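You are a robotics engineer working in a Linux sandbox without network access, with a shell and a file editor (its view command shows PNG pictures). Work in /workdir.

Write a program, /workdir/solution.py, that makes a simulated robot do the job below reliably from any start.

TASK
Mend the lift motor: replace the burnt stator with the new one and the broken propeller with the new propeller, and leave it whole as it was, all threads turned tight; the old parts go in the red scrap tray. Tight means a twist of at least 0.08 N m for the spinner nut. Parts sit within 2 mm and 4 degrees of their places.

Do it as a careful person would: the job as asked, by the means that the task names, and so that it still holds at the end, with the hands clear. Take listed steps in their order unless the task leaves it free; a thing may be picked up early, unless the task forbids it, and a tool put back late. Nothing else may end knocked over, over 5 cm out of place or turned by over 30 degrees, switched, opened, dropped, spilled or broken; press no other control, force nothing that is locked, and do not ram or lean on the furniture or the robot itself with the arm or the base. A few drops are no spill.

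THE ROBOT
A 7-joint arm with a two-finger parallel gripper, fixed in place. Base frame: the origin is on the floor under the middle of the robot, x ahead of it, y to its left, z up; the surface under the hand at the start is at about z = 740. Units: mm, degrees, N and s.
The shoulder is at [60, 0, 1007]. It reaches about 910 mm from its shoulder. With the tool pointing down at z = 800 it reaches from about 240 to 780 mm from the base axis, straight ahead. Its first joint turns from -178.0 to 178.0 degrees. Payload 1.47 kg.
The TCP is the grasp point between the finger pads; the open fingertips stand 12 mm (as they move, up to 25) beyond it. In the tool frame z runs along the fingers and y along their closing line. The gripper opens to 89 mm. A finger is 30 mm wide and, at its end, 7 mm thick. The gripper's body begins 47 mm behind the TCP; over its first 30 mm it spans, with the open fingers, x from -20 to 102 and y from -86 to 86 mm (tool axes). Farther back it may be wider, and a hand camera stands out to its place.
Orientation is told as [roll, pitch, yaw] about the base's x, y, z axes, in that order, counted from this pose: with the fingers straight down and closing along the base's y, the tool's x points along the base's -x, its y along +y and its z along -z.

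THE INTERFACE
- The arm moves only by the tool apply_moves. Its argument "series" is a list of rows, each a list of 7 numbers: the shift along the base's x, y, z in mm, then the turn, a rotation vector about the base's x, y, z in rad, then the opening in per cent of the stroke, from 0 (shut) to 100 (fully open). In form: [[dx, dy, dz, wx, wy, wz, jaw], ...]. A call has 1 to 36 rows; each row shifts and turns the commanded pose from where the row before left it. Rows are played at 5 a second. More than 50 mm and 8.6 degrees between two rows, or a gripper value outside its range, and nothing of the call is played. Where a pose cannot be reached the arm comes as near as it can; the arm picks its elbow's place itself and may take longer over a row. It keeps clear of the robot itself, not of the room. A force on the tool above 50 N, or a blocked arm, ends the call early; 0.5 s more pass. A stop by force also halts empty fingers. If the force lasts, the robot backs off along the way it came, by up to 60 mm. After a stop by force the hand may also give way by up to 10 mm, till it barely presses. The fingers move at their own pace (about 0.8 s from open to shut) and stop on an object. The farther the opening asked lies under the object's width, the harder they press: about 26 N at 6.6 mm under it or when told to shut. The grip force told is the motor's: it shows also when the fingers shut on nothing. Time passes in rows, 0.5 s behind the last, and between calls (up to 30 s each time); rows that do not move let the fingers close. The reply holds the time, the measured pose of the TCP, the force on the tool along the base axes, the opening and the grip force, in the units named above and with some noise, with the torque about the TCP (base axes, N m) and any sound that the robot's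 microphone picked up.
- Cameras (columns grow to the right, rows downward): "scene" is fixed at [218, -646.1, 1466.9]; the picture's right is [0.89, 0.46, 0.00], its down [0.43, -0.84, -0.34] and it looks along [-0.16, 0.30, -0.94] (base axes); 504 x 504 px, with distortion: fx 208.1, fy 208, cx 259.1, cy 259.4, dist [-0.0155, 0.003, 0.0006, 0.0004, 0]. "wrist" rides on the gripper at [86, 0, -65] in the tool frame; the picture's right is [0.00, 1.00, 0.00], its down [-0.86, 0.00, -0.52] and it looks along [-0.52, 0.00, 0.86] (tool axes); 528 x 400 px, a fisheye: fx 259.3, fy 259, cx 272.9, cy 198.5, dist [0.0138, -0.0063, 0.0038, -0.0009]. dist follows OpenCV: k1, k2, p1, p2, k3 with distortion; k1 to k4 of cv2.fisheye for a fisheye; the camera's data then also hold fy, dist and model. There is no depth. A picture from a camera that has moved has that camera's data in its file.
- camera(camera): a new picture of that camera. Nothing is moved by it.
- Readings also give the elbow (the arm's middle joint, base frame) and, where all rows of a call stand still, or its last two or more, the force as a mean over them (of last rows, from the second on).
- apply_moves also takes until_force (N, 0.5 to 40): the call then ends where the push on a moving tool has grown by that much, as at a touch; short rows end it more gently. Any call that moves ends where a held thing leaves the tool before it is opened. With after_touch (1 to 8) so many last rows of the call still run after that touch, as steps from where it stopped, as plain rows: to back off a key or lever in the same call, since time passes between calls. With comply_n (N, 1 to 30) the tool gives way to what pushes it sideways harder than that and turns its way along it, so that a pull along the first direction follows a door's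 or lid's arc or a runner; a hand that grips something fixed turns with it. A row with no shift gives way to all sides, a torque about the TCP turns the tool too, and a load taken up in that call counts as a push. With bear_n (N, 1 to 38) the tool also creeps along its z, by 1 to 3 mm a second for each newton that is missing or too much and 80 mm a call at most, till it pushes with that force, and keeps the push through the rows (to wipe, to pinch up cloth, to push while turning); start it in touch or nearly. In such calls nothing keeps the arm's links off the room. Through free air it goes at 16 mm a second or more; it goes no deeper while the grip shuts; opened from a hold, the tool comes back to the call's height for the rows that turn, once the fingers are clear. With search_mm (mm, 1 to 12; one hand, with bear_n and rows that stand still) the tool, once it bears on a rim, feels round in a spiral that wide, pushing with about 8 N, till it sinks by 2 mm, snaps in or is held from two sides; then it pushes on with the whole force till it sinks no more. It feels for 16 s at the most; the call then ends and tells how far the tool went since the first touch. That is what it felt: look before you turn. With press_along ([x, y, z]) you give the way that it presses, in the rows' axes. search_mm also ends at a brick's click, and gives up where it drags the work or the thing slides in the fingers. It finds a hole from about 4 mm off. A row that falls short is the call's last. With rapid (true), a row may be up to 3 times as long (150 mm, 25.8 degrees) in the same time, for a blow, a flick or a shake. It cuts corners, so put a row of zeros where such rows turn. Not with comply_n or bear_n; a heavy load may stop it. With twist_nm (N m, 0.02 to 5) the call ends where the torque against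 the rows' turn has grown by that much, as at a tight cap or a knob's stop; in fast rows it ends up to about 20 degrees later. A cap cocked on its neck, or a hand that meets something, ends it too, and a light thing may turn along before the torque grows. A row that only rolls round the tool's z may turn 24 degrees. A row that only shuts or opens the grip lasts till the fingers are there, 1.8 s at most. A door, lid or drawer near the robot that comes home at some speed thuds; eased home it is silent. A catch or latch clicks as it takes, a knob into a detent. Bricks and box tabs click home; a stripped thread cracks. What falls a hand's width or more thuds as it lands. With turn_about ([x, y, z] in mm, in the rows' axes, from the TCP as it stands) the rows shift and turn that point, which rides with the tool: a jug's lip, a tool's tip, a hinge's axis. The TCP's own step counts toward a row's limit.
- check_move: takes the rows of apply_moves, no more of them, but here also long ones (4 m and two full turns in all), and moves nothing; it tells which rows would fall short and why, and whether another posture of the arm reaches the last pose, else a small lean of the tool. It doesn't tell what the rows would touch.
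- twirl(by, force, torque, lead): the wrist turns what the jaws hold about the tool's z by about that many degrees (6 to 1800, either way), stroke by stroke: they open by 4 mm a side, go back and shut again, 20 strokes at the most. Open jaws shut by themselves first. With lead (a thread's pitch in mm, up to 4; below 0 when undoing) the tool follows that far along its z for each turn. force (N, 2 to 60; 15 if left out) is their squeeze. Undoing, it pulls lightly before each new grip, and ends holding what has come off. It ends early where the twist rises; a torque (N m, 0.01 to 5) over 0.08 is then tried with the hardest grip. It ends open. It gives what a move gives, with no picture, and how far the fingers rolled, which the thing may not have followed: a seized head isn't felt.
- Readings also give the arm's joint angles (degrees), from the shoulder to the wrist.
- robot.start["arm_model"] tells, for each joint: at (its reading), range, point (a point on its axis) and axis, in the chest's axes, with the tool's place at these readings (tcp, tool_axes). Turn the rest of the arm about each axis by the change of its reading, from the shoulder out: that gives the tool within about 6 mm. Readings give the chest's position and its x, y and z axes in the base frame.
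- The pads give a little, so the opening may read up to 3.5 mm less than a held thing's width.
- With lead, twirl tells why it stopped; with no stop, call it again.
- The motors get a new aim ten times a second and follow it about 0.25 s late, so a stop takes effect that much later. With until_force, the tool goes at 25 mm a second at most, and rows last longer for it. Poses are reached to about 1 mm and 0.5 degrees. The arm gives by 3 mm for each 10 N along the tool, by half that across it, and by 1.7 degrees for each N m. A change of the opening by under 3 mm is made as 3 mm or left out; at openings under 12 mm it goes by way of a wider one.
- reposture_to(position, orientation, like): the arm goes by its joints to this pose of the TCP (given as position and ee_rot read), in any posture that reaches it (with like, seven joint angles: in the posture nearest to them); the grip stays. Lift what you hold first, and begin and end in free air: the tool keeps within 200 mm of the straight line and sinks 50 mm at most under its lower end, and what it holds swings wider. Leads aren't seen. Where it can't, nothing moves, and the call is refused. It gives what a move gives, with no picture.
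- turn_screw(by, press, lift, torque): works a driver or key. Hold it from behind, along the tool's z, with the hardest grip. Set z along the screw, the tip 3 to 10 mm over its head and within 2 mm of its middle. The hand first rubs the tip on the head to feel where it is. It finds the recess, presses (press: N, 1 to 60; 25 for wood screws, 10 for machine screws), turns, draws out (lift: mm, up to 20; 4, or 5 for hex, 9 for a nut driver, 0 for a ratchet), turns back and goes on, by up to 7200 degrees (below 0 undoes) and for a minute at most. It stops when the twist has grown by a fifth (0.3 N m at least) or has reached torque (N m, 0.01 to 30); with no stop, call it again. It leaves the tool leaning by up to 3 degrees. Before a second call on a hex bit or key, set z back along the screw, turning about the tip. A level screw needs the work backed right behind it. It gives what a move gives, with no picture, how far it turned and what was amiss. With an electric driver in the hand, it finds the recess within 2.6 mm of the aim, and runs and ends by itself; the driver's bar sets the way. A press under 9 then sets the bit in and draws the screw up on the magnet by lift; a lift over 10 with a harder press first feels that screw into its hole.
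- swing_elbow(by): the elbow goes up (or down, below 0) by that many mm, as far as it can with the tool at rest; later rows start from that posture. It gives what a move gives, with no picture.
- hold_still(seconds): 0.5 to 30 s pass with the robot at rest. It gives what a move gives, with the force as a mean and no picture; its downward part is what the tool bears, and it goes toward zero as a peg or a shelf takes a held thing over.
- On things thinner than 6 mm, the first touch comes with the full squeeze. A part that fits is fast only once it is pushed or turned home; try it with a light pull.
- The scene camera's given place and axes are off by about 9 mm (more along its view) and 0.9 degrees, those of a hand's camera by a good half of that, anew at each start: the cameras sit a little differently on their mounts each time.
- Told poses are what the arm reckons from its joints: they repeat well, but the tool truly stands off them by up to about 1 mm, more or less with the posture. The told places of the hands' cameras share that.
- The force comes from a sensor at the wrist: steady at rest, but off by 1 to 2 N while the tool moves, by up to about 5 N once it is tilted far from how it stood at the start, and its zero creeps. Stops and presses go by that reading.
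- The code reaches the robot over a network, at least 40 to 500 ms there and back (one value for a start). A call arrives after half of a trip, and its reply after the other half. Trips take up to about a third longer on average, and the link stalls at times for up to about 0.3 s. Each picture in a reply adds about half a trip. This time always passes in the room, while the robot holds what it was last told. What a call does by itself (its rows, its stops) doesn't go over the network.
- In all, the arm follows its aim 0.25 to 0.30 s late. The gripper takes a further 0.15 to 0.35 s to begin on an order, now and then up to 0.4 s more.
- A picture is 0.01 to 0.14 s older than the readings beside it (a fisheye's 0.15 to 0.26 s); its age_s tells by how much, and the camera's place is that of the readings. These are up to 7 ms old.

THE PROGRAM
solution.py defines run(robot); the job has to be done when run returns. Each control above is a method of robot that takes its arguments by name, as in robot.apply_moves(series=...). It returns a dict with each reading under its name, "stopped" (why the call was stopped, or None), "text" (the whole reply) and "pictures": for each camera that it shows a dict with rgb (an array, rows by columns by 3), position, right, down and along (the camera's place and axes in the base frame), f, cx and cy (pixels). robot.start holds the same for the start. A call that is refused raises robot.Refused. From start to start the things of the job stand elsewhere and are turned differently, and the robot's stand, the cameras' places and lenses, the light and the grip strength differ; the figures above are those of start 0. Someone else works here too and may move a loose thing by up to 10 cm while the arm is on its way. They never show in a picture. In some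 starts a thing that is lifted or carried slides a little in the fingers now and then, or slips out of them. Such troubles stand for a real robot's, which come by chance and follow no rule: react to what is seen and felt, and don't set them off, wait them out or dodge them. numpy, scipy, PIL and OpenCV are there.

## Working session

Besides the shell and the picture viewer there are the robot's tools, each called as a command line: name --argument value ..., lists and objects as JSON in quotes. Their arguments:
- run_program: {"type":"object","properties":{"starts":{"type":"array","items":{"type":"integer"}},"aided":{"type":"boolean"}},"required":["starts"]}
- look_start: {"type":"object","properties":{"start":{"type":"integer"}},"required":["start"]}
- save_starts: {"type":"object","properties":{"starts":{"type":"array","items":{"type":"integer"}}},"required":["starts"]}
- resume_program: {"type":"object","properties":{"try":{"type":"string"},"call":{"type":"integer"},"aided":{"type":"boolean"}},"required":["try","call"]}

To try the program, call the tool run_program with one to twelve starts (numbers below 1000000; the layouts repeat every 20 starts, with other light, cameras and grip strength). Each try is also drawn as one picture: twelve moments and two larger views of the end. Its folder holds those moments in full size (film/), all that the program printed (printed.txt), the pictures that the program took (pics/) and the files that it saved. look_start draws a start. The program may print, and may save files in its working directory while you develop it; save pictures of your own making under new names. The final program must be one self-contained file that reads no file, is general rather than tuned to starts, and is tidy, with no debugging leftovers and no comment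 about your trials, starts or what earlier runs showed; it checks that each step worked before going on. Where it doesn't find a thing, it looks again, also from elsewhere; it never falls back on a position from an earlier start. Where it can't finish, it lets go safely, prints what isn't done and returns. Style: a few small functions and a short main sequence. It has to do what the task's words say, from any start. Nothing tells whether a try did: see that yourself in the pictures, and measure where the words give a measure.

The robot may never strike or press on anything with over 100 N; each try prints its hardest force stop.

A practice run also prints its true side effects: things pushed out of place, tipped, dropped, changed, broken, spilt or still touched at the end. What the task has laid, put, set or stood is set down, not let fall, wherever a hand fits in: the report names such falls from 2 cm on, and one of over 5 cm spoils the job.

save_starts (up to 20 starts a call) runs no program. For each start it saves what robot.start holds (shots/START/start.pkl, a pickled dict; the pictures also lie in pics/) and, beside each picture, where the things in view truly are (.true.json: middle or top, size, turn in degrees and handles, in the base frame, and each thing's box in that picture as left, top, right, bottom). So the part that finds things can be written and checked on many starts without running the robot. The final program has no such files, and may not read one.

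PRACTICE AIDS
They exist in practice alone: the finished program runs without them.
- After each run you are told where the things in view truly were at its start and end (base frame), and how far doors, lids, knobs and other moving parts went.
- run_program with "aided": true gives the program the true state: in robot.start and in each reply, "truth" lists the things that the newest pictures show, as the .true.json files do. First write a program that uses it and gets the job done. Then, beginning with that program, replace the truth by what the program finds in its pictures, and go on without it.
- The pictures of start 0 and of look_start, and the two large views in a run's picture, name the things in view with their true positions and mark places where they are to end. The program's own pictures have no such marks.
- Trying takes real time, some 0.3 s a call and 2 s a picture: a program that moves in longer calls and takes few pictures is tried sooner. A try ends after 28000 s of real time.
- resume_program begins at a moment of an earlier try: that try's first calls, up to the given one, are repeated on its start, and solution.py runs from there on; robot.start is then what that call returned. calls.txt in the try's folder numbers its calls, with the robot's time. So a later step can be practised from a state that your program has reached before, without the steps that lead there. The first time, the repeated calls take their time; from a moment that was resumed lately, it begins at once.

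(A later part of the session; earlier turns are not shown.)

```bash
cd /workdir && wc -l dev/sol.py dev/tail.py && cat dev/build.sh && sed -n 1,420p dev/sol.py
```

```text
  924 dev/sol.py
   76 dev/tail.py
 1000 total
#!/bin/bash
cd /workdir; cat dev/sol.py dev/tail.py > solution.py; python3 -m py_compile solution.py && rm -rf __pycache__
"""Mends the lift motor: strips it, scraps the old stator and propeller, rebuilds it with the new ones.

Lengths are in mm and angles in degrees. Places on the board are (u, v) from the motor's
axis: u points away from the robot, v away from the scrap tray. A tilt is a level vector:
its length is the angle by which a part's axis leans, its direction the way it leans.
"""
from dataclasses import dataclass
from typing import NamedTuple

import cv2
import numpy as np
from scipy.ndimage import maximum_filter1d
from scipy.optimize import least_squares
from scipy.spatial.transform import Rotation as Rot

# Heights of what a part can rest on.
TABLE = 740.0
BOARD = TABLE + 9
TRAY_FLOOR, TRAY_RIM = BOARD + 4, BOARD + 24
PEG, BLOCK, POST = BOARD + 12, BOARD + 18, BOARD + 44

# Rectangles as (u from, u to, v from, v to).
BOARD_SIZE, BLOCK_SIZE, TRAY_SIZE = (-95, 165, -275, 275), (-42, 42, -55, 55), (-122, 122, -57, 57)
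WORK_AREA = (-370, 200, -400, 340)

# Colours as ranges of hue, saturation and value.
RED = (-15, 14), (0.5, 1), (0.12, 9)
COPPER = (12, 31), (0.44, 1), (0.2, 9)
GOLD = (28, 62), (0.62, 1), (0.15, 9)
BEIGE = (25, 60), (0.12, 0.45), (0.15, 9)
PALE_BLUE = (185, 235), (0.1, 0.5), (0.25, 9)
DEEP_BLUE = (180, 235), (0.48, 1), (0.15, 9)
WHITE = (0, 360), (0, 0.22), (0.3, 9)
BLACK = (0, 360), (0, 1), (0, 0.27)
BOARD_RGB = np.array([118.0, 143.0, 170.0])

SHOULDER = np.array([60.0, 0.0, 1007.0])
FINGER = 25.0  # from the TCP to the tips of the nearly shut fingers
GIVE = np.array([0.15, 0.15, 0.3])  # mm per N
PITCH_RANGE = (-25, 68)  # beyond it the hand's body meets the table
STROKE, THREAD_PITCH, THREAD_LENGTH = 300.0, 1.0, 6.3
UPRIGHT = np.zeros(2)
TRIES = 8


class Setback(Exception):
    """A step did not work out."""


class Match(NamedTuple):
    """How well a part's looks fit a pose, the middle of its face there, and how it rests."""
    score: float
    spot: np.ndarray
    support: float
    tilt: np.ndarray


class Grip(NamedTuple):
    """A held part's foot in the hand's axes, the hand's pitch that sets it upright, its heading less the hand's yaw."""
    foot: np.ndarray
    pitch: float
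    turn: float


@dataclass(eq=False)
class Part:
    name: str
    width: float
    height: float
    seat: float  # height of its foot on the motor
    hold: float  # height of the fingertips over its foot
    face: float  # height of its top face over its foot
    pieces: list  # (colour, discs): each piece is the hull of some discs (radius, height)
    leans: tuple  # angles at which it comes to lie when it is not upright
    repeat: float = 0.0  # it looks the same after this turn; 0 for any
    lined_up: float = 0.0  # its heading on the motor
    foot: np.ndarray = None
    tilt: np.ndarray = None
    heading: float = 0.0
    fitted: bool = False

    @property
    def bladed(self):
        return self.repeat == 180

    @property
    def length(self):
        return 202 if self.bladed else self.width

    def spot(self):
        return self.foot + self.face * tipped(self.tilt)[:, 2]

    def note(self, match):
        self.foot, self.tilt = match.spot - self.face * tipped(match.tilt)[:, 2], match.tilt


def make_parts():
    """The nut, collar and bell, the broken and new propellers, the burnt and new stators."""
    dome = [(RED, [(10.3, 0), (10.3, 12), (9.3, 16), (7.2, 20), (4, 23.5), (0.5, 25)])]
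    washer = [(DEEP_BLUE, [(10.8, 0), (10.8, 8)]), (DEEP_BLUE, [(10.8, 8)]), (None, [(3.3, 8)])]
    can = [(BLACK, [(23, 0), (23, 18.5)]), (GOLD, [(23, 18.5), (23, 22), (22, 23)]), (None, [(19.2, 23)]),
           (GOLD, [(9.3, 23.5)]), (None, [(2.6, 25), (2.6, 52)])]
    hub, hub_hole = [(10.8, 11)], (None, [(3.4, 11)])
    core, core_hole = [(19.8, 2), (19.8, 12.7)], (None, [(7.2, 14)])
    windings = [(None, core), (COPPER, [(18, 13)]), (None, [(9.6, 14)]), core_hole]
    return [
        Part('spinner nut', 20.4, 25, BOARD + 71, 2, 11, dome, (90,)),
        Part('collar', 22, 8, BOARD + 63, 1.8, 8, washer, (24, 90)),
        Part('bell', 48, 52, BOARD + 27, 6, 23, can, (18, 90, 126), 60),
        Part('broken propeller', 22, 11, BOARD + 52, 1.8, 11, [(BEIGE, hub), hub_hole], (), 180),
        Part('new propeller', 22, 11, BOARD + 52, 1.8, 11, [(WHITE, hub), hub_hole], (), 180),
        Part('burnt stator', 40, 14, BOARD + 29, 1.5, 14, [(BLACK, core), core_hole], (21, 90)),
        Part('new stator', 40, 14, BOARD + 29, 1.5, 14, windings, (21, 90), 30),
    ]


# ---------------------------------------------------------------- geometry

def turn(yaw):
    return Rot.from_euler('z', yaw, degrees=True).as_matrix()


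def tipped(tilt):
    return Rot.from_rotvec([-tilt[1], tilt[0], 0], degrees=True).as_matrix()


def attitude(pose):
    return Rot.from_euler('xyz', pose[3:], degrees=True)


def wrap(angle, period=360.0):
    return (angle + period / 2) % period - period / 2


def direction(vector):
    return np.degrees(np.arctan2(vector[1], vector[0]))


def bearing(place):
    return direction(place[:2] - SHOULDER[:2])


def apart(a, b):
    return np.linalg.norm(a[..., :2] - b[..., :2], axis=-1)


def raised(pose, by):
    return pose + by * np.eye(len(pose))[2]


def circle(count):
    angles = np.linspace(0, 2 * np.pi, count, endpoint=False)
    return np.c_[np.cos(angles), np.sin(angles)]


def rims(discs):
    return np.vstack([np.c_[radius * circle(40), np.full(40, height)] for radius, height in discs])


def inside(places, box, margin=0):
    u, v = places[..., 0], places[..., 1]
    return (u > box[0] - margin) & (u < box[1] + margin) & (v > box[2] - margin) & (v < box[3] + margin)


def border(box, centre, yaw, top):
    corners = np.array([[u, v, 0] for u, v in zip(np.repeat(box[:2], 2), np.roll(np.repeat(box[2:], 2), -1))])
    edges = np.vstack([np.linspace(a, b, 60) for a, b in zip(corners, np.roll(corners, 1, 0))])
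    return edges @ turn(yaw).T + [*centre[:2], top]


def hand_pose(place, yaw):
    """Fingertips at a place, pointing down, and leaning outward as far as the reach needs."""
    wrist = max(place[2], 850) + 272 - SHOULDER[2]
    short = apart(place, SHOULDER) - 76 - np.sqrt(640 ** 2 - wrist ** 2)
    lean, way = max(short, 0) / 4.7, np.radians(bearing(place) - yaw)
    yaw = bearing(place) + (yaw - bearing(place)) % 360
    return np.array([*place, lean * np.sin(way), -lean * np.cos(way), yaw])


def room(pose, points, width, length=0):
    """How far some points are from the hand, opened round a part of that size."""
    x, y, z = attitude(pose).inv().apply(points - pose[:3]).T
    across = abs(y) - width / 2 - np.interp(z, [0, 30, 70], [15, 20, 65])
    ahead, behind = (np.where(z > 62, body, max(16, length / 2)) for body in (115, 45))
    return np.maximum.reduce([across, -x - ahead, x - behind])[z > -1].min(initial=99)


# ---------------------------------------------------------------- seeing

class View:
    """A picture of the hand's camera. `mount` corrects its told place and axes, `gain` its colours."""

    def __init__(self, picture, mount, gain):
        self.told, self.mount = picture, mount
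        self.rgb = np.float32(picture['rgb'] * gain)
        self.axes = np.array([picture[name] for name in ('right', 'down', 'along')])

    @property
    def eye(self):
        return self.told['position'] + self.mount[:3] @ self.axes

    def pixels(self, points):
        q = (points - self.eye) @ (Rot.from_rotvec(self.mount[3:]).as_matrix() @ self.axes).T
        r = np.hypot(q[..., 0], q[..., 1]) + 1e-9
        angle = np.arctan2(r, q[..., 2])
        scale = angle * np.polyval([*self.told['dist'][::-1], 1], angle ** 2) / r
        return q[..., :2] * scale[..., None] * [self.told['f'], self.told['fy']] + [self.told['cx'], self.told['cy']]

    def colours(self, points):
        return cv2.remap(self.rgb, np.float32(self.pixels(points)), None, cv2.INTER_LINEAR)


def grid(half, cell):
    n = int(half / cell)
    y, x = np.mgrid[-n:n + 1, -n:n + 1] * cell
    return np.stack([x, y, 0 * x], -1)


def shows(rgb, colour):
    hue, sat, value = cv2.split(cv2.cvtColor(rgb / 255, cv2.COLOR_RGB2HSV))
    (h0, h1), (s0, s1), (v0, v1) = colour
    return ((hue - h0) % 360 <= h1 - h0) & (sat >= s0) & (sat <= s1) & (value >= v0) & (value <= v1)


def correlate(field, kernel):
    return cv2.filter2D(np.float32(field), -1, np.float32(kernel), borderType=cv2.BORDER_CONSTANT)


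def slopes(layers, cell):
    """Edges as complex numbers, with twice the angle of their normal."""
    gy, gx = np.gradient(cv2.GaussianBlur(layers, (0, 0), max(0.6, 0.5 / cell)), axis=(0, 1))
    return ((gx + 1j * gy) ** 2).sum(-1) / min(cell, 1.0) ** 2


def edge_field(rgb, cell):
    """The edges of a picture, with a size that nears 1 where they are clear."""
    field = slopes(np.log(rgb + 25), cell)
    return field / (abs(field) + 0.06 ** 2)


def sketch(part, tilt, eye, n, cell):
    """Layers with the ground and each piece of a part, as `eye` sees them in the level plane of its face."""
    axes = tipped(tilt)
    level = eye @ axes[:, 2] + part.face
    layers = np.zeros((2 * n + 1, 2 * n + 1, len(part.pieces) + 1), np.float32)
    layers[..., 0] = 1
    for k in np.argsort([-abs(np.mean(discs, 0)[1] - level) for _, discs in part.pieces], kind='stable'):
        points = (rims(part.pieces[k][1]) - [0, 0, part.face]) @ axes.T
        flat = eye[:2] + (points - eye)[:, :2] * eye[2] / (eye[2] - points[:, 2:])
        fine = np.zeros((8 * n + 4,) * 2, np.uint8)
        cv2.fillConvexPoly(fine, cv2.convexHull(np.int32(((flat / cell + n) * 4 + 1.5) * 16)), 255, shift=4)
        cover = cv2.resize(fine, layers.shape[:2], interpolation=cv2.INTER_AREA) / np.float32(255)
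        layers *= 1 - cover[..., None]
        layers[..., k + 1] = cover
    return layers


def likeness(view, part, spot, tilt, half, cell):
    """Maps of how well a part's edges and colours match with its face at the places round `spot`."""
    n = int((part.width / 2 + 20) / cell)
    rgb = view.colours(spot + grid((int(half / cell) + n + 0.5) * cell, cell))
    layers = sketch(part, tilt, view.eye - spot, n, cell)
    field, kernel = edge_field(rgb, cell), slopes(layers, cell)
    edges = (correlate(field.real, kernel.real) + correlate(field.imag, kernel.imag)) / abs(kernel).sum()
    around = abs(cv2.distanceTransform(np.uint8(layers[..., 0] > 0.5), cv2.DIST_L2, 3) * cell - 10) < 4
    tints = []
    for colour in {colour for colour, _ in part.pieces if colour}:
        mask = layers[..., 1:][..., [piece[0] == colour for piece in part.pieces]].sum(-1)
        tints.append(correlate(shows(rgb, colour), mask / (mask.sum() + 1) - around / around.sum()))
    return np.array([edges, np.mean(tints, 0)])[:, n:-n, n:-n]


def pinpoint(views, part, guess, rests, half, cell=0.5):
    """The best match near a guess among some rests, each the height of a support and a tilt."""
    matches = []
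    outline = rims([(part.width / 2, -part.face), (part.width / 2, 0), (3, part.height - part.face)])
    for support, tilt in rests:
        spot = np.array([*guess[:2], support - (outline @ tipped(tilt)[2]).min()])
        edges, tint = np.mean([likeness(view, part, spot, tilt, half, cell) for view in views], 0)
        score = edges + np.minimum(tint, 0.2) - 0.2
        j, i = np.add(np.unravel_index(score[1:-1, 1:-1].argmax(), score[1:-1, 1:-1].shape), 1)
        finer = [(a - c) / 2 / min(a - 2 * b + c, -1e-6) for a, b, c in (score[j, i - 1:i + 2], score[j - 1:j + 2, i])]
        matches.append(Match(score[j, i], spot + grid(half, cell)[j, i] + cell * np.clip([*finer, 0], -1, 1), support, tilt))
    return max(matches, key=lambda match: match.score)


def rests(part, supports):
    tilts = [UPRIGHT, *(angle * way for angle in part.leans for way in circle(8 if angle < 45 else 16))]
    return [(support, tilt) for support in supports for tilt in tilts]


def settle(views, part, guess, supports):
    """How a part lies near a guess: upright on a support, unless something else fits clearly better."""
    best = pinpoint(views, part, guess, rests(part, supports), 14, 1.0)
    for step in (12, 12, 6, 3):
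        near = [(best.support + rise, best.tilt) for rise in (0, -step / 2, step / 2) if best.support + rise >= TABLE]
        best = pinpoint(views, part, best.spot, near + [(best.support, best.tilt + way) for way in step * circle(8)], 7, 0.8)
    upright = pinpoint(views, part, guess, [(support, UPRIGHT) for support in supports], 14, 0.8)
    return upright if upright.score > best.score - 0.08 else best


def candidates(view, part, centre, half, allowed):
    """The likeliest few places of a part's face in a wide square."""
    places = centre + grid(half, 1.5)
    score = likeness(view, part, centre, UPRIGHT, half, 1.5).sum(0) * allowed(places)
    for _ in range(4):
        place = places.reshape(-1, 3)[score.argmax()]
        score[apart(places, place) < 25] = 0
        yield place


def find_patches(view, centre, half, cell, yaws, patches):
    """Fits a pattern of coloured rectangles: the share of it that matches, its origin and its yaw."""
    places = centre + grid(half, cell)
    rgb = view.colours(places)
    seen = ~shows(rgb, BLACK)
    votes = [seen * (2.0 * shows(rgb, colour) - 1) for colour, _ in patches]
    pattern = grid(np.abs([box for _, box in patches]).max() * 1.25, cell)
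    found = []
    for yaw in yaws:
        masks = [inside(pattern @ turn(yaw), box) for _, box in patches]
        score = sum(map(correlate, votes, masks)) / np.sum(masks)
        found.append((score.max(), places[score > score.max() - 0.002].mean(0), yaw))
    return max(found, key=lambda match: match[0])


def blade_heading(view, foot):
    """The way in which a propeller's blade points; the whole blade, if one is broken."""
    field = edge_field(view.colours(raised(foot, 5.5) + grid(105, 0.7)), 0.7)
    r = np.r_[-68:-24:2, 24:96:2]
    side = np.interp(abs(r), [14, 48, 72, 93, 102], [6, 12, 10.5, 7, 2])
    ways = np.exp(1j * np.radians(np.arange(0, 360, 0.5)))[:, None]
    at = np.r_[r + 1j * side, r - 1j * side] * ways / 0.7 + len(field) // 2 * (1 + 1j)
    score = -(field[np.rint(at.imag).astype(int), np.rint(at.real).astype(int)] / ways ** 2).real.mean(1)
    return 0.5 * sum(np.roll(score, k) for k in range(-3, 4)).argmax()


def heading_of(view, part, foot):
    """The way in which a blade of a part points, or one of the dark gaps between its teeth or spokes."""
    if part.bladed or not part.repeat:
        return blade_heading(view, foot) if part.bladed else 0.0
    places, count = grid(17, 0.4), 360 / part.repeat
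    spot = places[..., 0] + 1j * places[..., 1]
    band = (abs(spot) > 10) & (abs(spot) < 17)
    rgb = view.colours(raised(foot, part.face) + places)[band]
    dark = rgb[:, 2] - rgb[:, 0] if count == 6 else -rgb.sum(-1)
    return np.degrees(np.angle(((dark - dark.mean()) * np.exp(1j * count * np.angle(spot[band]))).sum())) / count


def calibrate(views, nut, mount):
    """Fits the camera's mount and the nut's place to views of the nut from several sides."""
    for half in (16, 3, 2):
        matches = [pinpoint([view], nut, nut.foot, [(nut.seat, UPRIGHT)], half, 0.4) for view in views]
        seen = [view.pixels(match.spot) for view, match in zip(views, matches)]

        def misfit(x):
            mount[:], nut.foot = x[2:], np.array([*x[:2], nut.seat])
            off = [view.pixels(raised(nut.foot, nut.face)) - pixel for view, pixel in zip(views, seen)]
            return np.r_[np.ravel(off) / 0.5, x[2:5] / 4, x[5:] / np.radians(0.4)]

        rest = misfit(least_squares(misfit, np.r_[nut.foot[:2], mount], x_scale='jac').x)
    if min(match.score for match in matches) < 0.4 or abs(rest[:-6]).max() > 3:
        raise Setback('the views of the spinner nut do not agree')


# ---------------------------------------------------------------- moving

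class Arm:
    """Moves the point between the fingertips. A pose is (x, y, z, roll, pitch, yaw)."""

    def __init__(self, robot):
        self.robot, self.now, self.gap = robot, robot.start, robot.start['finger_gap']

    @property
    def pose(self):
        pose = np.array([*self.now['position'], *self.now['ee_rot']], float)
        pose[:3] += attitude(pose).apply([0, 0, -FINGER])
        rough = 180 + bearing(pose) - self.now['joint angles'][6]
        pose[5] = rough + wrap(pose[5] - rough)
        return pose

    def rows(self, poses, step=45.0):
        """Rows that lead through the poses, from where the hand would stand if nothing pushed it."""
        here = self.pose - [*GIVE * self.now.get('mean force', self.now['contact_force']), 0, 0, 0]
        path = [here]
        for there in poses:
            way = there - path[-1]
            count = max(np.linalg.norm(way[:3]) / step, abs(way[3:]).sum() / 8, 1)
            path += list(np.linspace(path[-1], there, int(np.ceil(count)) + 1)[1:])
        tcp = [pose[:3] + attitude(pose).apply([0, 0, FINGER]) for pose in path]
        return [[*tcp[k + 1] - tcp[k], *(attitude(path[k + 1]) * attitude(path[k]).inv()).as_rotvec(), self.gap]
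                for k in range(len(path) - 1)]

    def still(self, count=1):
        return [[0, 0, 0, 0, 0, 0, self.gap]] * count

    def jaws(self, gap):
        self.gap = gap
        return self.still()

    def spin(self, angle, rise=0.0, step=23.9):
        count = int(abs(angle) / step) + 1
        return [[0, 0, rise / count, 0, 0, np.radians(angle) / count, self.gap]] * count

    def play(self, rows, **how):
        """Plays rows; tells whether they ended at the touch or twist asked for."""
        series = [[*map(float, row[:6]), min(100.0, float(row[6]) / 0.889)] for row in rows]
        for first in range(0, len(series), 36):
            self.now = self.robot.apply_moves(series=series[first:first + 36], **how)
            stopped = self.now['stopped']
            if stopped and (not how or 'left' in stopped):
                raise Setback(stopped)
            if stopped:
                return True
        return False

    def move(self, *poses, step=45.0, rest=0):
        self.play(self.rows(poses, step) + self.still(rest))

    def feel(self, pose, force=3.0, step=2.5):
```

```bash
cd /workdir && sed -n 420,930p dev/sol.py
```

```text
    def feel(self, pose, force=3.0, step=2.5):
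        """Goes gently toward a pose; tells whether something stopped the hand on the way."""
        return self.play(self.rows([pose], step), until_force=force)

    def trim(self, pose):
        """Works off what the joints fell short of a pose, sideways."""
        for _ in range(3):
            if apart(pose, self.pose) > 0.45:
                self.play([[*0.6 * (pose - self.pose)[:2], 0, 0, 0, 0, self.gap]])

    def unwind(self, pose):
        """Goes to a pose by the joints, into a posture with the elbow up and room to roll both ways."""
        self.now = self.robot.reposture_to(
            position=list(map(float, pose[:3] + attitude(pose).apply([0, 0, FINGER]))),
            orientation=list(map(float, wrap(pose[3:]))),
            like=[float(bearing(pose)), 20, 0, 85, 0, 75, float(180 + bearing(pose) - pose[5])])


# ---------------------------------------------------------------- the job

class Job:
    def __init__(self, robot):
        self.arm = Arm(robot)
        self.mount, self.gain = np.zeros(6), np.ones(3)
        self.parts = make_parts()
        self.nut, self.collar, self.bell, self.broken, self.propeller, self.burnt, self.stator = self.parts
        self.axis, self.yaw, self.tray, self.tray_yaw = None, 0.0, None, 0.0
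        self.held, self.grip = None, None

    # ---- places

    def at(self, u, v, z):
        return np.array([*(self.axis + turn(self.yaw) @ [u, v, 0])[:2], z])

    def on_board(self, places):
        return (places - self.axis) @ turn(self.yaw)

    def in_tray(self, place, margin=0):
        return inside((place - self.tray) @ turn(self.tray_yaw), TRAY_SIZE, margin)

    def supports(self, part, place):
        """The heights on which a part may rest near a place."""
        spot, off_axis = self.on_board(place), apart(place, self.axis)
        top = max((other.seat + other.face for other in self.parts if other.fitted), default=self.stator.seat)
        on_top = part.seat + part.face > top
        chances = [
            (TABLE, not inside(spot, BOARD_SIZE, -25)),
            (BOARD, inside(spot, BOARD_SIZE, 12) and not inside(spot, BLOCK_SIZE, -20)),
            (TRAY_FLOOR, self.in_tray(place)),
            (PEG, part is self.propeller and inside(spot, BOARD_SIZE)),
            (BLOCK, inside(spot, BLOCK_SIZE, 12) and off_axis > 20),
            (top, on_top and off_axis < 35),
            (part.seat + THREAD_LENGTH * (part is self.nut), on_top and off_axis < 15),
        ]
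        return sorted({height for height, possible in chances if possible})

    def obstacles(self, but=None):
        """Points on the top edges of all that the hand has to stay off."""
        tub, leaflet = ((-120, 190, 340, 400), TABLE + 84), ((245, 250, -170, 170), POST + 30)
        fixed = [(BOARD_SIZE, BOARD), (BLOCK_SIZE, BLOCK), ((-7, 7, -7, 7), POST), tub, leaflet]
        edges = [border(box, self.axis, self.yaw, top) for box, top in fixed]
        edges.append(border(TRAY_SIZE, self.tray, self.tray_yaw, TRAY_RIM))
        for part in self.parts:
            if part.foot is not None and part not in (but, self.held):
                box = np.array([-part.length, part.length, -part.width, part.width]) / 2
                edges.append(border(box, part.spot(), part.heading * part.bladed, part.spot()[2] + part.height - part.face))
        return np.vstack(edges)

    def grasp_pose(self, part, yaw):
        """A part on its side is taken so that the hand can pitch it upright and still clear the table."""
        angle, axis = np.linalg.norm(part.tilt), tipped(part.tilt)[:, 2]
        if angle < 45:
            return hand_pose(part.foot + part.hold * axis, yaw)
        pose = hand_pose(part.foot + 13 * axis, yaw)
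        pose[4] = np.clip(95 - angle, PITCH_RANGE[0], 0)
        pose[:3] += attitude(pose).apply([0, 0, -9])
        return pose

    def best_grasp(self, part):
        """The handiest pose that leaves room round a part, or else the one that leaves most."""
        if part.bladed:
            yaws = sorted(part.heading + np.array([0, 180]), key=lambda yaw: abs(wrap(yaw - self.yaw - 260)))
        elif part.tilt.any():
            yaws = direction(part.tilt) + np.array([180, 192, 168, 0, 12, -12])
        else:
            yaws = self.yaw + 270 + np.array(sorted(range(-180, 180, 15), key=abs))
        poses = [self.grasp_pose(part, yaw) for yaw in yaws if abs(wrap(yaw - bearing(part.foot))) > 14]
        points = self.obstacles(part)
        return poses[0] if part.fitted else max(poses, key=lambda pose: min(room(pose, points, part.width), 5))

    def holding_pose(self, foot, yaw):
        """The pose that puts the held part's foot at a place, as upright as the hand can set it."""
        pose = hand_pose(foot, yaw)
        if not pose[3:5].any():
            pose[4] = self.grip.pitch
        pose[:3] -= attitude(pose).apply(self.grip.foot)
        return pose

    def held_foot(self):
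        return self.arm.pose[:3] + attitude(self.arm.pose).apply(self.grip.foot)

    def free_spot(self):
        """A place on the table in front of the board, and a yaw, with room for the held part and the hand."""
        points, width = self.obstacles(), self.held.width

        def space(choice):
            return min(room(self.holding_pose(*choice), points, width), apart(points, choice[0]).min() - width / 2 - 22, 12)

        return max(((self.at(u, v, TABLE), self.yaw + yaw) for u in (-157, -230) for v in (-130, -65, 10, 80, 150)
                    for yaw in (270, 90)), key=space)

    def lowest(self, pose, points):
        """The height from which the fingertips, and what they hold, pass well over everything."""
        part = self.held
        width, length, hang = (part.width, part.length, part.hold) if part else (self.arm.gap - 14, 0, 0)
        clear = (z for z in np.arange(TRAY_RIM + 8, 900, 4) if room(raised(pose, z - 18 - pose[2]), points, width, length) > 8)
        return next(clear, 900) + hang

    def travel(self, pose, rest=0):
        """Goes to a pose, or as near over it as is safe. A part is carried slowly and no higher than need be."""
        here, points = self.arm.pose, self.obstacles()
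        path = np.linspace(here, pose, int(max(apart(here, pose) / 18, abs(pose - here)[3:].sum() / 7.5)) + 2)
        need = [self.lowest(step, points) for step in path]
        if self.held:
            wide = maximum_filter1d(need, 3)
            level = np.minimum(np.maximum.accumulate(wide), np.maximum.accumulate(wide[::-1])[::-1])
        else:
            path, level = path[[0, -1]], max(POST + 10, *need)
        path[:, 2] = np.maximum(path[:, 2], level)
        self.arm.move(*path, raised(pose, max(need[-1] - pose[2], 0)), step=25 if self.held else 45, rest=rest)

    # ---- looking

    def look(self):
        return View(self.arm.robot.camera(camera='wrist')['pictures']['wrist'], self.mount, self.gain)

    def look_from(self, place, yaw):
        self.travel(hand_pose(place, yaw), rest=1)
        return self.look()

    def find_board(self):
        """Finds the board, looking about if need be; gives a view of it from above."""
        patches = [(PALE_BLUE, (-95, 165, -150, 275)), (RED, (-87, 157, -266, -150))]
        view = View(self.arm.robot.start['pictures']['wrist'], self.mount, self.gain)
        for way in np.radians([-45, 0, -90, 45, 90]):
            share, self.axis, self.yaw = find_patches(view, np.array([*view.eye[:2], BOARD]), 900, 8, range(-180, 180, 4), patches)
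            if share > 0.2:
                self.arm.unwind(hand_pose(self.at(-20, 30, TABLE + 280), self.yaw + 180))
                self.arm.play(self.arm.jaws(89) + self.arm.still())
                view = self.look()
                share, self.axis, self.yaw = find_patches(view, self.axis, 450, 4, self.yaw + np.arange(-10, 10.5), patches)
                if share > 0.5:
                    return view
            place = SHOULDER + [400 * np.cos(way), 400 * np.sin(way), 50]
            self.arm.unwind(hand_pose(place, np.degrees(way) + 180))
            view = self.look()
        raise Setback('the blue board is nowhere in sight')

    def find_motor(self):
        """Finds the motor and the new parts, and calibrates the camera on the spinner nut."""
        arm, nut = self.arm, self.nut
        self.mount[:], self.gain[:] = 0, 1
        overview = self.find_board()
        rgb = overview.colours(self.at(35, 0, BOARD) + grid(125, 4))
        self.gain[:] = BOARD_RGB / np.median(rgb[shows(rgb, PALE_BLUE)], 0)
        self.gain /= self.gain.mean()
        overview = View(overview.told, self.mount, self.gain)
        spot = next(candidates(overview, nut, self.at(0, 0, nut.seat + nut.face), 40, lambda places: 1))
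        arm.move(hand_pose(raised(spot, 50), self.yaw + 180), rest=1)
        views = [self.look()]
        match = pinpoint(views, nut, spot, [(nut.seat, UPRIGHT)], 25)
        if match.score < 0.35:
            raise Setback('the spinner nut is not in sight')
        nut.note(match)
        arm.move(hand_pose(raised(nut.foot, 8), self.yaw + 180))
        for angle in (90, -90, -90):
            arm.play(arm.spin(angle) + arm.still(2))
            views.append(self.look())
        calibrate(views, nut, self.mount)
        self.axis = nut.foot
        self.tray, self.tray_yaw = self.at(35, -208, TRAY_RIM), self.yaw
        for part in (nut, self.collar, self.broken, self.bell, self.burnt):
            part.foot, part.tilt, part.fitted = self.at(0, 0, part.seat), UPRIGHT, True
        self.broken.heading = self.propeller.lined_up = blade_heading(views[1], self.broken.foot)
        self.propeller.heading, self.stator.lined_up, self.bell.lined_up = self.yaw, self.yaw + 15, self.yaw
        for part in (self.stator, self.propeller):
            self.search(part, overview, self.at(-70, 0, BOARD), 340)

    def search(self, part, view, centre, half, mistaken=()):
        """Looks for a part in a wide square of one view, and notes its place if it is there."""
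        def allowed(places):
            return np.all([inside(self.on_board(places), WORK_AREA), *(apart(places, spot) > 20 for spot in mistaken)], 0)

        places = candidates(view, part, np.array([*centre[:2], BOARD + part.face]), half, allowed)
        chances = [(place, rests(part, self.supports(part, place))) for place in places]
        matches = [pinpoint([view], part, *chance, 14, 1.0) for chance in chances if chance[1]]
        best = max(matches, key=lambda match: match.score, default=None)
        if best and best.score > 0.3:
            part.note(best)
            return True
        return False

    def survey(self, part, mistaken):
        """Looks for a part from high above, from one side after another."""
        middle = hand_pose(self.at(-70, 0, TABLE + 250), self.yaw + 180)
        self.travel(middle)
        self.arm.unwind(middle)
        for u, v, yaw in ((-70, 0, 180), (-70, 170, 90), (-70, -170, 270), (-230, 0, 270), (40, 0, 270), (0, 0, 90)):
            view = self.look_from(self.at(u, v, TABLE + 200), self.yaw + yaw)
            if self.search(part, view, self.at(u, v, BOARD), 280, mistaken):
                return
        raise Setback(f'the {part.name} is nowhere in sight')

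    def locate(self, part):
        """Finds out exactly where and how a loose part lies, by two views from above it."""
        mistaken = []
        self.arm.gap = max(part.width + 14, 60)
        for attempt in range(4):
            if attempt or part.foot is None:
                self.survey(part, mistaken)
            views = [self.look_from(np.array([*part.spot()[:2], TABLE + 150]), self.best_grasp(part)[5])]
            if self.search(part, views[0], part.foot, 125, mistaken):
                views.append(self.look_from(part.spot(), self.best_grasp(part)[5]))
                match = settle(views, part, part.spot(), self.supports(part, part.spot()) or [BLOCK])
                if match.score > 0.38:
                    part.note(pinpoint(views[1:], part, match.spot, [(match.support, match.tilt)], 2, 0.4))
                    part.heading = heading_of(views[1], part, part.foot)
                    return
                mistaken.append(part.spot())
        raise Setback(f'the {part.name} cannot be made out')

    def check_place(self, part, foot, within, view=None):
        match = pinpoint([view or self.look()], part, foot, [(foot[2], UPRIGHT)], within + 8)
        if match.score < 0.28 or apart(match.spot, foot) > within:
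            raise Setback(f'the {part.name} is not where it should be')

    def find_tray(self):
        """Notes where the scrap tray stands; gives the view of it."""
        for u, height in ((-20, 870), (-40, 960)):
            view = self.look_from(self.at(u, -205, height), self.yaw + 270)
            share, *place = find_patches(view, self.tray, 280, 2.5, self.tray_yaw + np.arange(-40, 41, 2), [(RED, TRAY_SIZE)])
            if share > 0.35:
                self.tray, self.tray_yaw = place
                return view
        raise Setback('the scrap tray is not in sight')

    # ---- taking and putting

    def holds(self, part):
        return abs(self.arm.now['finger_gap'] - part.width) < 4

    def check_grip(self, part):
        if not self.holds(part):
            raise Setback(f'the {part.name} is not in the fingers')

    def note_grip(self, part, pose):
        hand = attitude(pose).inv()
        x, _, z = hand.apply(tipped(part.tilt)[:, 2])
        pitch = np.clip(direction([z, -x]), *PITCH_RANGE)
        self.grip = Grip(hand.apply(part.foot - pose[:3]) * [1, 0, 1], pitch, part.heading - pose[5])
        self.held, part.fitted = part, False

    def grasp(self, part):
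        arm, pose = self.arm, self.best_grasp(part)
        arm.gap = part.width + 14
        self.travel(pose)
        if arm.feel(pose, 4, 5):
            if arm.pose[2] > max(pose[2] + 3, part.spot()[2] - 4):
                raise Setback(f'the fingers met something over the {part.name}')
            arm.move(raised(arm.pose, 0.7))
        arm.trim(pose)
        before = arm.pose
        arm.play(arm.jaws(0))
        self.check_grip(part)
        self.note_grip(part, before)

    def lift(self):
        """Draws the held part straight up, off whatever it sits on."""
        arm, start = self.arm, self.arm.pose
        rise = max(self.lowest(start, self.obstacles()) - start[2] - 8, 4)
        count = int(rise / 12) + 1
        arm.play(arm.rows([raised(start, 8)], 2) + [[0, 0, rise / count, 0, 0, 0, arm.gap]] * count)
        self.check_grip(self.held)

    def take(self, part):
        """Takes a part from the motor or from wherever it lies; one that leans is stood upright first."""
        for _ in range(4):
            if self.held is part and not part.tilt.any():
                return
            if self.held:
                self.park()
            if not part.fitted:
                self.locate(part)
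            self.grasp(part)
            self.lift()
        raise Setback(f'the {part.name} does not stand upright')

    def release(self, foot, play):
        """Lets go of the held part, which rests at `foot`, and rises clear of it."""
        arm, part, pose = self.arm, self.held, self.arm.pose
        part.foot, part.tilt, part.heading = foot, UPRIGHT, pose[5] + self.grip.turn
        self.held = None
        arm.play(arm.jaws(part.width + play) + arm.rows([raised(pose, part.height + 16)], 20) + arm.still())

    def lay(self, foot, yaw, play=14):
        """Sets the held part down by touch."""
        arm, pose = self.arm, self.holding_pose(foot, yaw)
        self.travel(pose)
        self.check_grip(self.held)
        if not arm.feel(raised(pose, -10), 3, 3.5) or arm.pose[2] > pose[2] + 25:
            raise Setback(f'the {self.held.name} found no rest')
        self.release(np.array([*self.held_foot()[:2], foot[2]]), play)

    def park(self):
        self.lay(*self.free_spot())

    def present(self, part, foot, yaw):
        """Brings the held part over its place and sees that it sits in the fingers as it was taken."""
        self.travel(self.holding_pose(foot, yaw), rest=1)
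        self.check_grip(part)
        view = self.look()
        self.check_place(part, self.held_foot(), 2.5, view)
        self.grip = self.grip._replace(turn=heading_of(view, part, self.held_foot()) - self.arm.pose[5])

    def lined_up_yaw(self, part):
        """The hand's yaw at which the held part points as its place on the motor wants it."""
        yaw = self.yaw + 270
        return yaw + wrap(part.lined_up - self.grip.turn - yaw, part.repeat) if part.repeat else yaw

    def insert(self, part):
        """Lowers the held part onto the post or shaft, feeling for the hole if it catches."""
        arm, seat = self.arm, self.at(0, 0, part.seat)
        depth = (self.bell.seat + self.bell.height if self.bell.fitted else POST) - part.seat
        self.present(part, seat, self.lined_up_yaw(part))
        pose = self.holding_pose(seat, self.lined_up_yaw(part))
        arm.move(raised(pose, depth + 4), step=10)
        arm.trim(pose)
        arm.feel(raised(pose, -3), 4)
        if arm.pose[2] - pose[2] > 5:
            arm.play(arm.still(5), bear_n=8, search_mm=4, press_along=[0, 0, -1])
        if arm.pose[2] - pose[2] > 5:
            raise Setback(f'the {part.name} does not go on')

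    def snap_bell(self):
        """Presses on the shaft with the shut fingers till the bell snaps onto the post."""
        arm, pose = self.arm, hand_pose(self.at(0, 0, self.bell.seat + self.bell.height), self.yaw + 270)
        self.travel(pose)
        arm.play(arm.jaws(0))
        if not arm.feel(raised(pose, -4)):
            raise Setback('the shaft is not where it should be')
        home = arm.pose[2] < pose[2] + 1
        for force in (23, 30, 37):
            arm.play(arm.still(8), bear_n=force, comply_n=1)
            if 'snap' in arm.now['text']:
                home = True
                break
        arm.play([[0, 0, 15, 0, 0, 0, 0]] * 3)
        if not home:
            raise Setback('the bell does not snap home')

    # ---- the nut

    def regrip_nut(self, yaw):
        """Lets go of the nut, rolls the hand back and takes hold again."""
        arm = self.arm
        arm.play(arm.jaws(30) + arm.spin(yaw - arm.pose[5]))
        pose = hand_pose(raised(self.nut.foot, self.nut.hold), yaw)
        arm.play(arm.rows([pose]) + arm.jaws(0))
        self.check_grip(self.nut)

    def nut_is_free(self):
        """Pulls too lightly to draw the bell off its post."""
        return not self.arm.feel(raised(self.arm.pose, 3.5), 1.6, 0.5)

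    def unscrew(self):
        arm, nut = self.arm, self.nut
        yaw, rise = bearing(self.axis) + 180 - STROKE / 2, THREAD_PITCH * STROKE / 360
        arm.gap = 34
        arm.move(hand_pose(raised(nut.foot, nut.hold), arm.pose[5]), step=10)
        for _ in range(12):
            self.regrip_nut(yaw)
            arm.play(arm.spin(STROKE, rise) + arm.still(2))
            nut.foot = self.at(0, 0, min(nut.foot[2] + rise, nut.seat + THREAD_LENGTH))
            pose = arm.pose
            if nut.foot[2] == nut.seat + THREAD_LENGTH and self.nut_is_free():
                self.note_grip(nut, pose)
                return self.lift()
        raise Setback('the spinner nut does not come off')

    def start_nut(self):
        """Sets the held nut on the shaft and turns it till the thread has taken it."""
        arm, nut = self.arm, self.nut
        entry, yaw = self.at(0, 0, nut.seat + THREAD_LENGTH), bearing(self.axis) + 180 + STROKE / 2
        self.present(nut, entry, yaw)
        pose = self.holding_pose(entry, yaw)
        arm.move(raised(pose, 5), step=10)
        arm.trim(pose)
        arm.feel(raised(pose, -5), 2, 1.5)
        arm.play(arm.still(2) + arm.spin(-STROKE) + arm.still(2), bear_n=3)
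        if self.nut_is_free():
            raise Setback('the thread did not take the spinner nut')
        self.held, nut.fitted, nut.foot = None, True, raised(entry, -THREAD_PITCH * STROKE / 360)

    def tighten(self):
        """Runs the nut down in quick strokes; once it gets stiff, a slow one brings it to its torque."""
        arm, nut = self.arm, self.nut
        yaw, sink = bearing(self.axis) + 180 + STROKE / 2, THREAD_PITCH * STROKE / 360
        stiff = False
        for _ in range(14):
            self.regrip_nut(yaw)
            if stiff and arm.play(arm.spin(-90, step=3), twist_nm=0.2):
                break
            stiff = not stiff and arm.play(arm.spin(-STROKE, -sink) + arm.still(2), twist_nm=0.1)
            nut.foot = self.at(0, 0, max(nut.seat, nut.foot[2] - sink * (yaw - arm.pose[5]) / STROKE))
        else:
            raise Setback('the spinner nut does not get tight')
        arm.play(arm.jaws(50) + arm.rows([raised(arm.pose, 35)], 20) + arm.still())
        self.check_place(nut, self.at(0, 0, nut.seat), 1.5)

    # ---- the steps

    def put_aside(self, part):
        if part is self.nut and part.fitted:
            self.unscrew()
        self.take(part)
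        self.park()

    def scrap(self, part):
        self.find_tray()
        self.take(part)
        place, yaw = ([-30, 15, 0], 180) if part.bladed else ([-55, -25, 0], 270)
        self.lay(raised(self.tray, TRAY_FLOOR - TRAY_RIM) + turn(self.tray_yaw) @ place, self.tray_yaw + yaw, 9)
        self.check_place(part, part.foot, 10, self.find_tray())
        if not self.in_tray(part.foot, -20):
            raise Setback(f'the {part.name} is not in the tray')

    def fit(self, part):
        self.take(part)
        self.insert(part)
        self.release(self.at(0, 0, part.seat), 14)
        self.check_place(part, part.foot, 3)
        part.fitted = True

    def screw_on(self):
        if not self.nut.fitted:
            self.take(self.nut)
            self.start_nut()
        self.tighten()

    def recover(self):
        """After a setback: sets down what is still held, and leaves the open hand in free air."""
        arm, part = self.arm, self.held
        arm.play(arm.still(2))
        if part and self.holds(part):
            self.lift()
            return self.park()
        if part:
            part.foot, part.tilt, self.held = np.array([*arm.pose[:2], BOARD]), UPRIGHT, None
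        arm.play(arm.jaws(max(arm.gap, arm.now['finger_gap'] + 10)) + arm.rows([raised(arm.pose, 40)], 20))

    def attempt(self, step, *args):
        try:
            step(*args)
            return True
        except (Setback, self.arm.robot.Refused) as setback:
            print('Setback:', setback)
            return False

    def persist(self, step, *args):
        """Tries a step till it works; tells whether it did."""
        for _ in range(TRIES):
            if self.attempt(step, *args):
                return True
            any(self.attempt(self.recover) for _ in range(3))
        return False

    def withdraw(self):
        """Sets down on the spot what is still held, and lifts the hand clear."""
        arm = self.arm
        if self.held:
            arm.feel(raised(arm.pose, TABLE - arm.pose[2]))
            arm.play(arm.jaws(self.held.width + 14))
        arm.move(raised(arm.pose, 80))


def run(robot):
    job = Job(robot)
    steps = [
        ('find the motor', job.find_motor),
        ('take off the spinner nut', job.put_aside, job.nut),
        ('take off the collar', job.put_aside, job.collar),
        ('scrap the broken propeller', job.scrap, job.broken),
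        ('take off the bell', job.put_aside, job.bell),
        ('scrap the burnt stator', job.scrap, job.burnt),
        ('fit the new stator', job.fit, job.stator),
        ('fit the bell', job.fit, job.bell),
        ('snap the bell home', job.snap_bell),
        ('fit the new propeller', job.fit, job.propeller),
        ('fit the collar', job.fit, job.collar),
        ('screw the spinner nut tight', job.screw_on),
    ]
    while steps and job.persist(*steps[0][1:]):
        steps.pop(0)
    job.attempt(job.withdraw)
    print('Not done: ' + '; '.join(step[0] for step in steps) if steps else 'The motor is mended.')
```

```bash
cd /workdir && cat dev/tail.py; ls runs | tail -20; cat dev/sheet.py
```

```text
# ---- development logging
import time as _time, traceback as _tb, pickle as _pickle
_run = run
_LOG = open('log.txt', 'w')
def _log(*a):
    print(*a, file=_LOG, flush=True)
np.set_printoptions(precision=1, suppress=True, linewidth=220)
_S = {'job': None, 'part': None, 'truth': {}, 'ctx': []}
_TN = {'spinner nut': 'spinner nut', 'collar': 'propeller collar', 'bell': 'motor bell'}
def _true(part):
    t = _S['truth'].get(_TN.get(part.name, part.name)) if part else None
    return f"TRUE {t['centre']} foot {t['foot_top_z'][0]} yaw {t['yaw']} tilt {t['tilt']}" if t else ''
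class _Spy:
    def __init__(self, robot):
        self._r, self.start, self.Refused, self.n = robot, robot.start, robot.Refused, 0
    def __getattr__(self, name):
        f = getattr(self._r, name)
        def call(**kw):
            if name == 'apply_moves' and '_inject' in globals(): kw = _inject(self, kw)
            try:
                r = f(**kw)
            except Exception as e:
                _log('   REFUSED', name, str(e)[:300]); raise
            self.n += 1
            how = {k: v for k, v in kw.items() if k in ('until_force', 'bear_n', 'search_mm', 'twist_nm')}
            heard = [l for l in r['text'].splitlines() if 'heard' in l or 'short' in l]
            if name == 'camera':
                _S['truth'] = {t['name']: t for t in r.get('truth') or []}
                j = _S['job']
                _log(f'  {self.n} camera', _true(_S['part']))
                ok, png = cv2.imencode('.png', r['pictures']['wrist']['rgb'][:, :, ::-1])
                open(f'v{self.n:03d}.png', 'wb').write(png.tobytes())
                with open('views.pkl', 'ab') as o:
                    _pickle.dump(dict(n=self.n, pic=dict(r['pictures']['wrist'], rgb=None), truth=_S['truth'], mount=j.mount.copy(), gain=j.gain.copy(), ctx=list(_S['ctx']), part=_S['part'] and _S['part'].name, axis=j.axis, yaw=j.yaw), o)
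            else:
                F = r.get('mean force', r['contact_force'])
                _log(f'  {self.n} t{r["time_s"]:.0f}', name[:3], len(kw.get('series', [])), *[f'{k[:5]}={v}' for k, v in how.items()], np.array(r['position']), np.array(r['ee_rot']), 'F', np.array(F), 'Tz', r['ft_torque'][2], 'gap', r['finger_gap'], 'j', *[round(r['joint angles'][k]) for k in (2, 4, 6)], (r['stopped'] or '').split(';')[0][11:60], *[h[:160] for h in heard])
            return r
        return call
def _trace(owner, name, show=lambda *a: '', head=True):
    f = owner[name] if isinstance(owner, dict) else getattr(owner, name)
    def g(*a, **k):
        parts = [x for x in a if isinstance(x, Part)]
        if isinstance(a[0], Job): _S['job'] = a[0]
        if parts: _S['part'] = parts[0]
        if head: _log('>', name, *[p.name for p in parts])
        _S['ctx'].append(name)
        try: r = f(*a, **k)
        finally: _S['ctx'].pop()
        s = show(r, *a)
        if s != '': _log('  =', name, *[p.name for p in parts], s)
        return r
    if isinstance(owner, dict): owner[name] = g
    else: setattr(owner, name, g)
_m = lambda m: f'{m.score:.2f} {m.spot} on {m.support:.0f} tilt {m.tilt}'
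for _n in ('put_aside', 'scrap', 'fit', 'screw_on', 'snap_bell', 'recover', 'survey', 'grasp', 'lay', 'insert', 'start_nut', 'tighten', 'unscrew'):
    _trace(Job, _n)
_trace(Job, 'find_motor', lambda r, j: f'{j.axis} {j.yaw} mount {j.mount[:3]} {np.degrees(j.mount[3:])} gain {j.gain * 100} blade {j.propeller.lined_up}')
_trace(Job, 'locate', lambda r, j, p: f'{p.foot} mid {p.foot + tipped(p.tilt)[:, 2] * p.height / 2} tilt {p.tilt} head {p.heading:.1f} {_true(p)}')
_trace(Job, 'search', lambda r, j, p, *a: f'{r} {p.foot} {p.tilt}', False)
_trace(Job, 'present', lambda r, j, p, *a: f'foot {j.held_foot()} head {j.grip.turn + j.arm.pose[5]:.1f} want {p.lined_up:.1f} {_true(p)}', False)
_trace(Job, 'check_place', head=False)
_trace(globals(), 'settle', lambda r, *a: _m(r), False)
_trace(globals(), 'pinpoint', lambda r, v, p, g, *a: f'{_m(r)} off {apart(r.spot, g):.1f}' if _S['ctx'][-1] in ('search', 'check_place') else '', False)
_trace(globals(), 'find_patches', lambda r, *a: f'{r[0]:.2f} {r[1]} {r[2]}', False)
_print = print
def print(*a, **k):
    if 'file' in k: return _print(*a, **k)
    _print(*a, **k); _log('PRINT', *a)
def run(robot):
    try:
        _run(_Spy(robot))
    except Exception:
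        _log(_tb.format_exc()); raise
018_start2
018_start3
019_start0
019_start1
019_start11
019_start13
019_start14
019_start15
019_start19
019_start2
019_start3
019_start4
019_start7
019_start8
020_start0
020_start14
020_start19
020_start3
020_start4
020_start8
import sys, cv2, numpy as np, glob, os
# usage: sheet.py out cols scale rot180 crop(x0,y0,x1,y1|-) files...
out, cols, sc, rot, crop = sys.argv[1], int(sys.argv[2]), float(sys.argv[3]), int(sys.argv[4]), sys.argv[5]
L=[]
for f in sys.argv[6:]:
    im=cv2.imread(f)
    if crop!='-':
        x0,y0,x1,y1=map(int,crop.split(',')); im=im[y0:y1,x0:x1]
    if rot: im=im[::-1,::-1]
    im=cv2.resize(im,None,fx=sc,fy=sc,interpolation=cv2.INTER_CUBIC)
    cv2.putText(im,'/'.join(f.split('/')[-3::2]),(5,15),0,0.5,(0,255,255),1)
    L.append(im)
while len(L)%cols: L.append(np.zeros_like(L[0]))
cv2.imwrite(out,np.vstack([np.hstack(L[i:i+cols]) for i in range(0,len(L),cols)]))
```

```bash
cd /workdir && dev/build.sh
```

```text
(no output)
```

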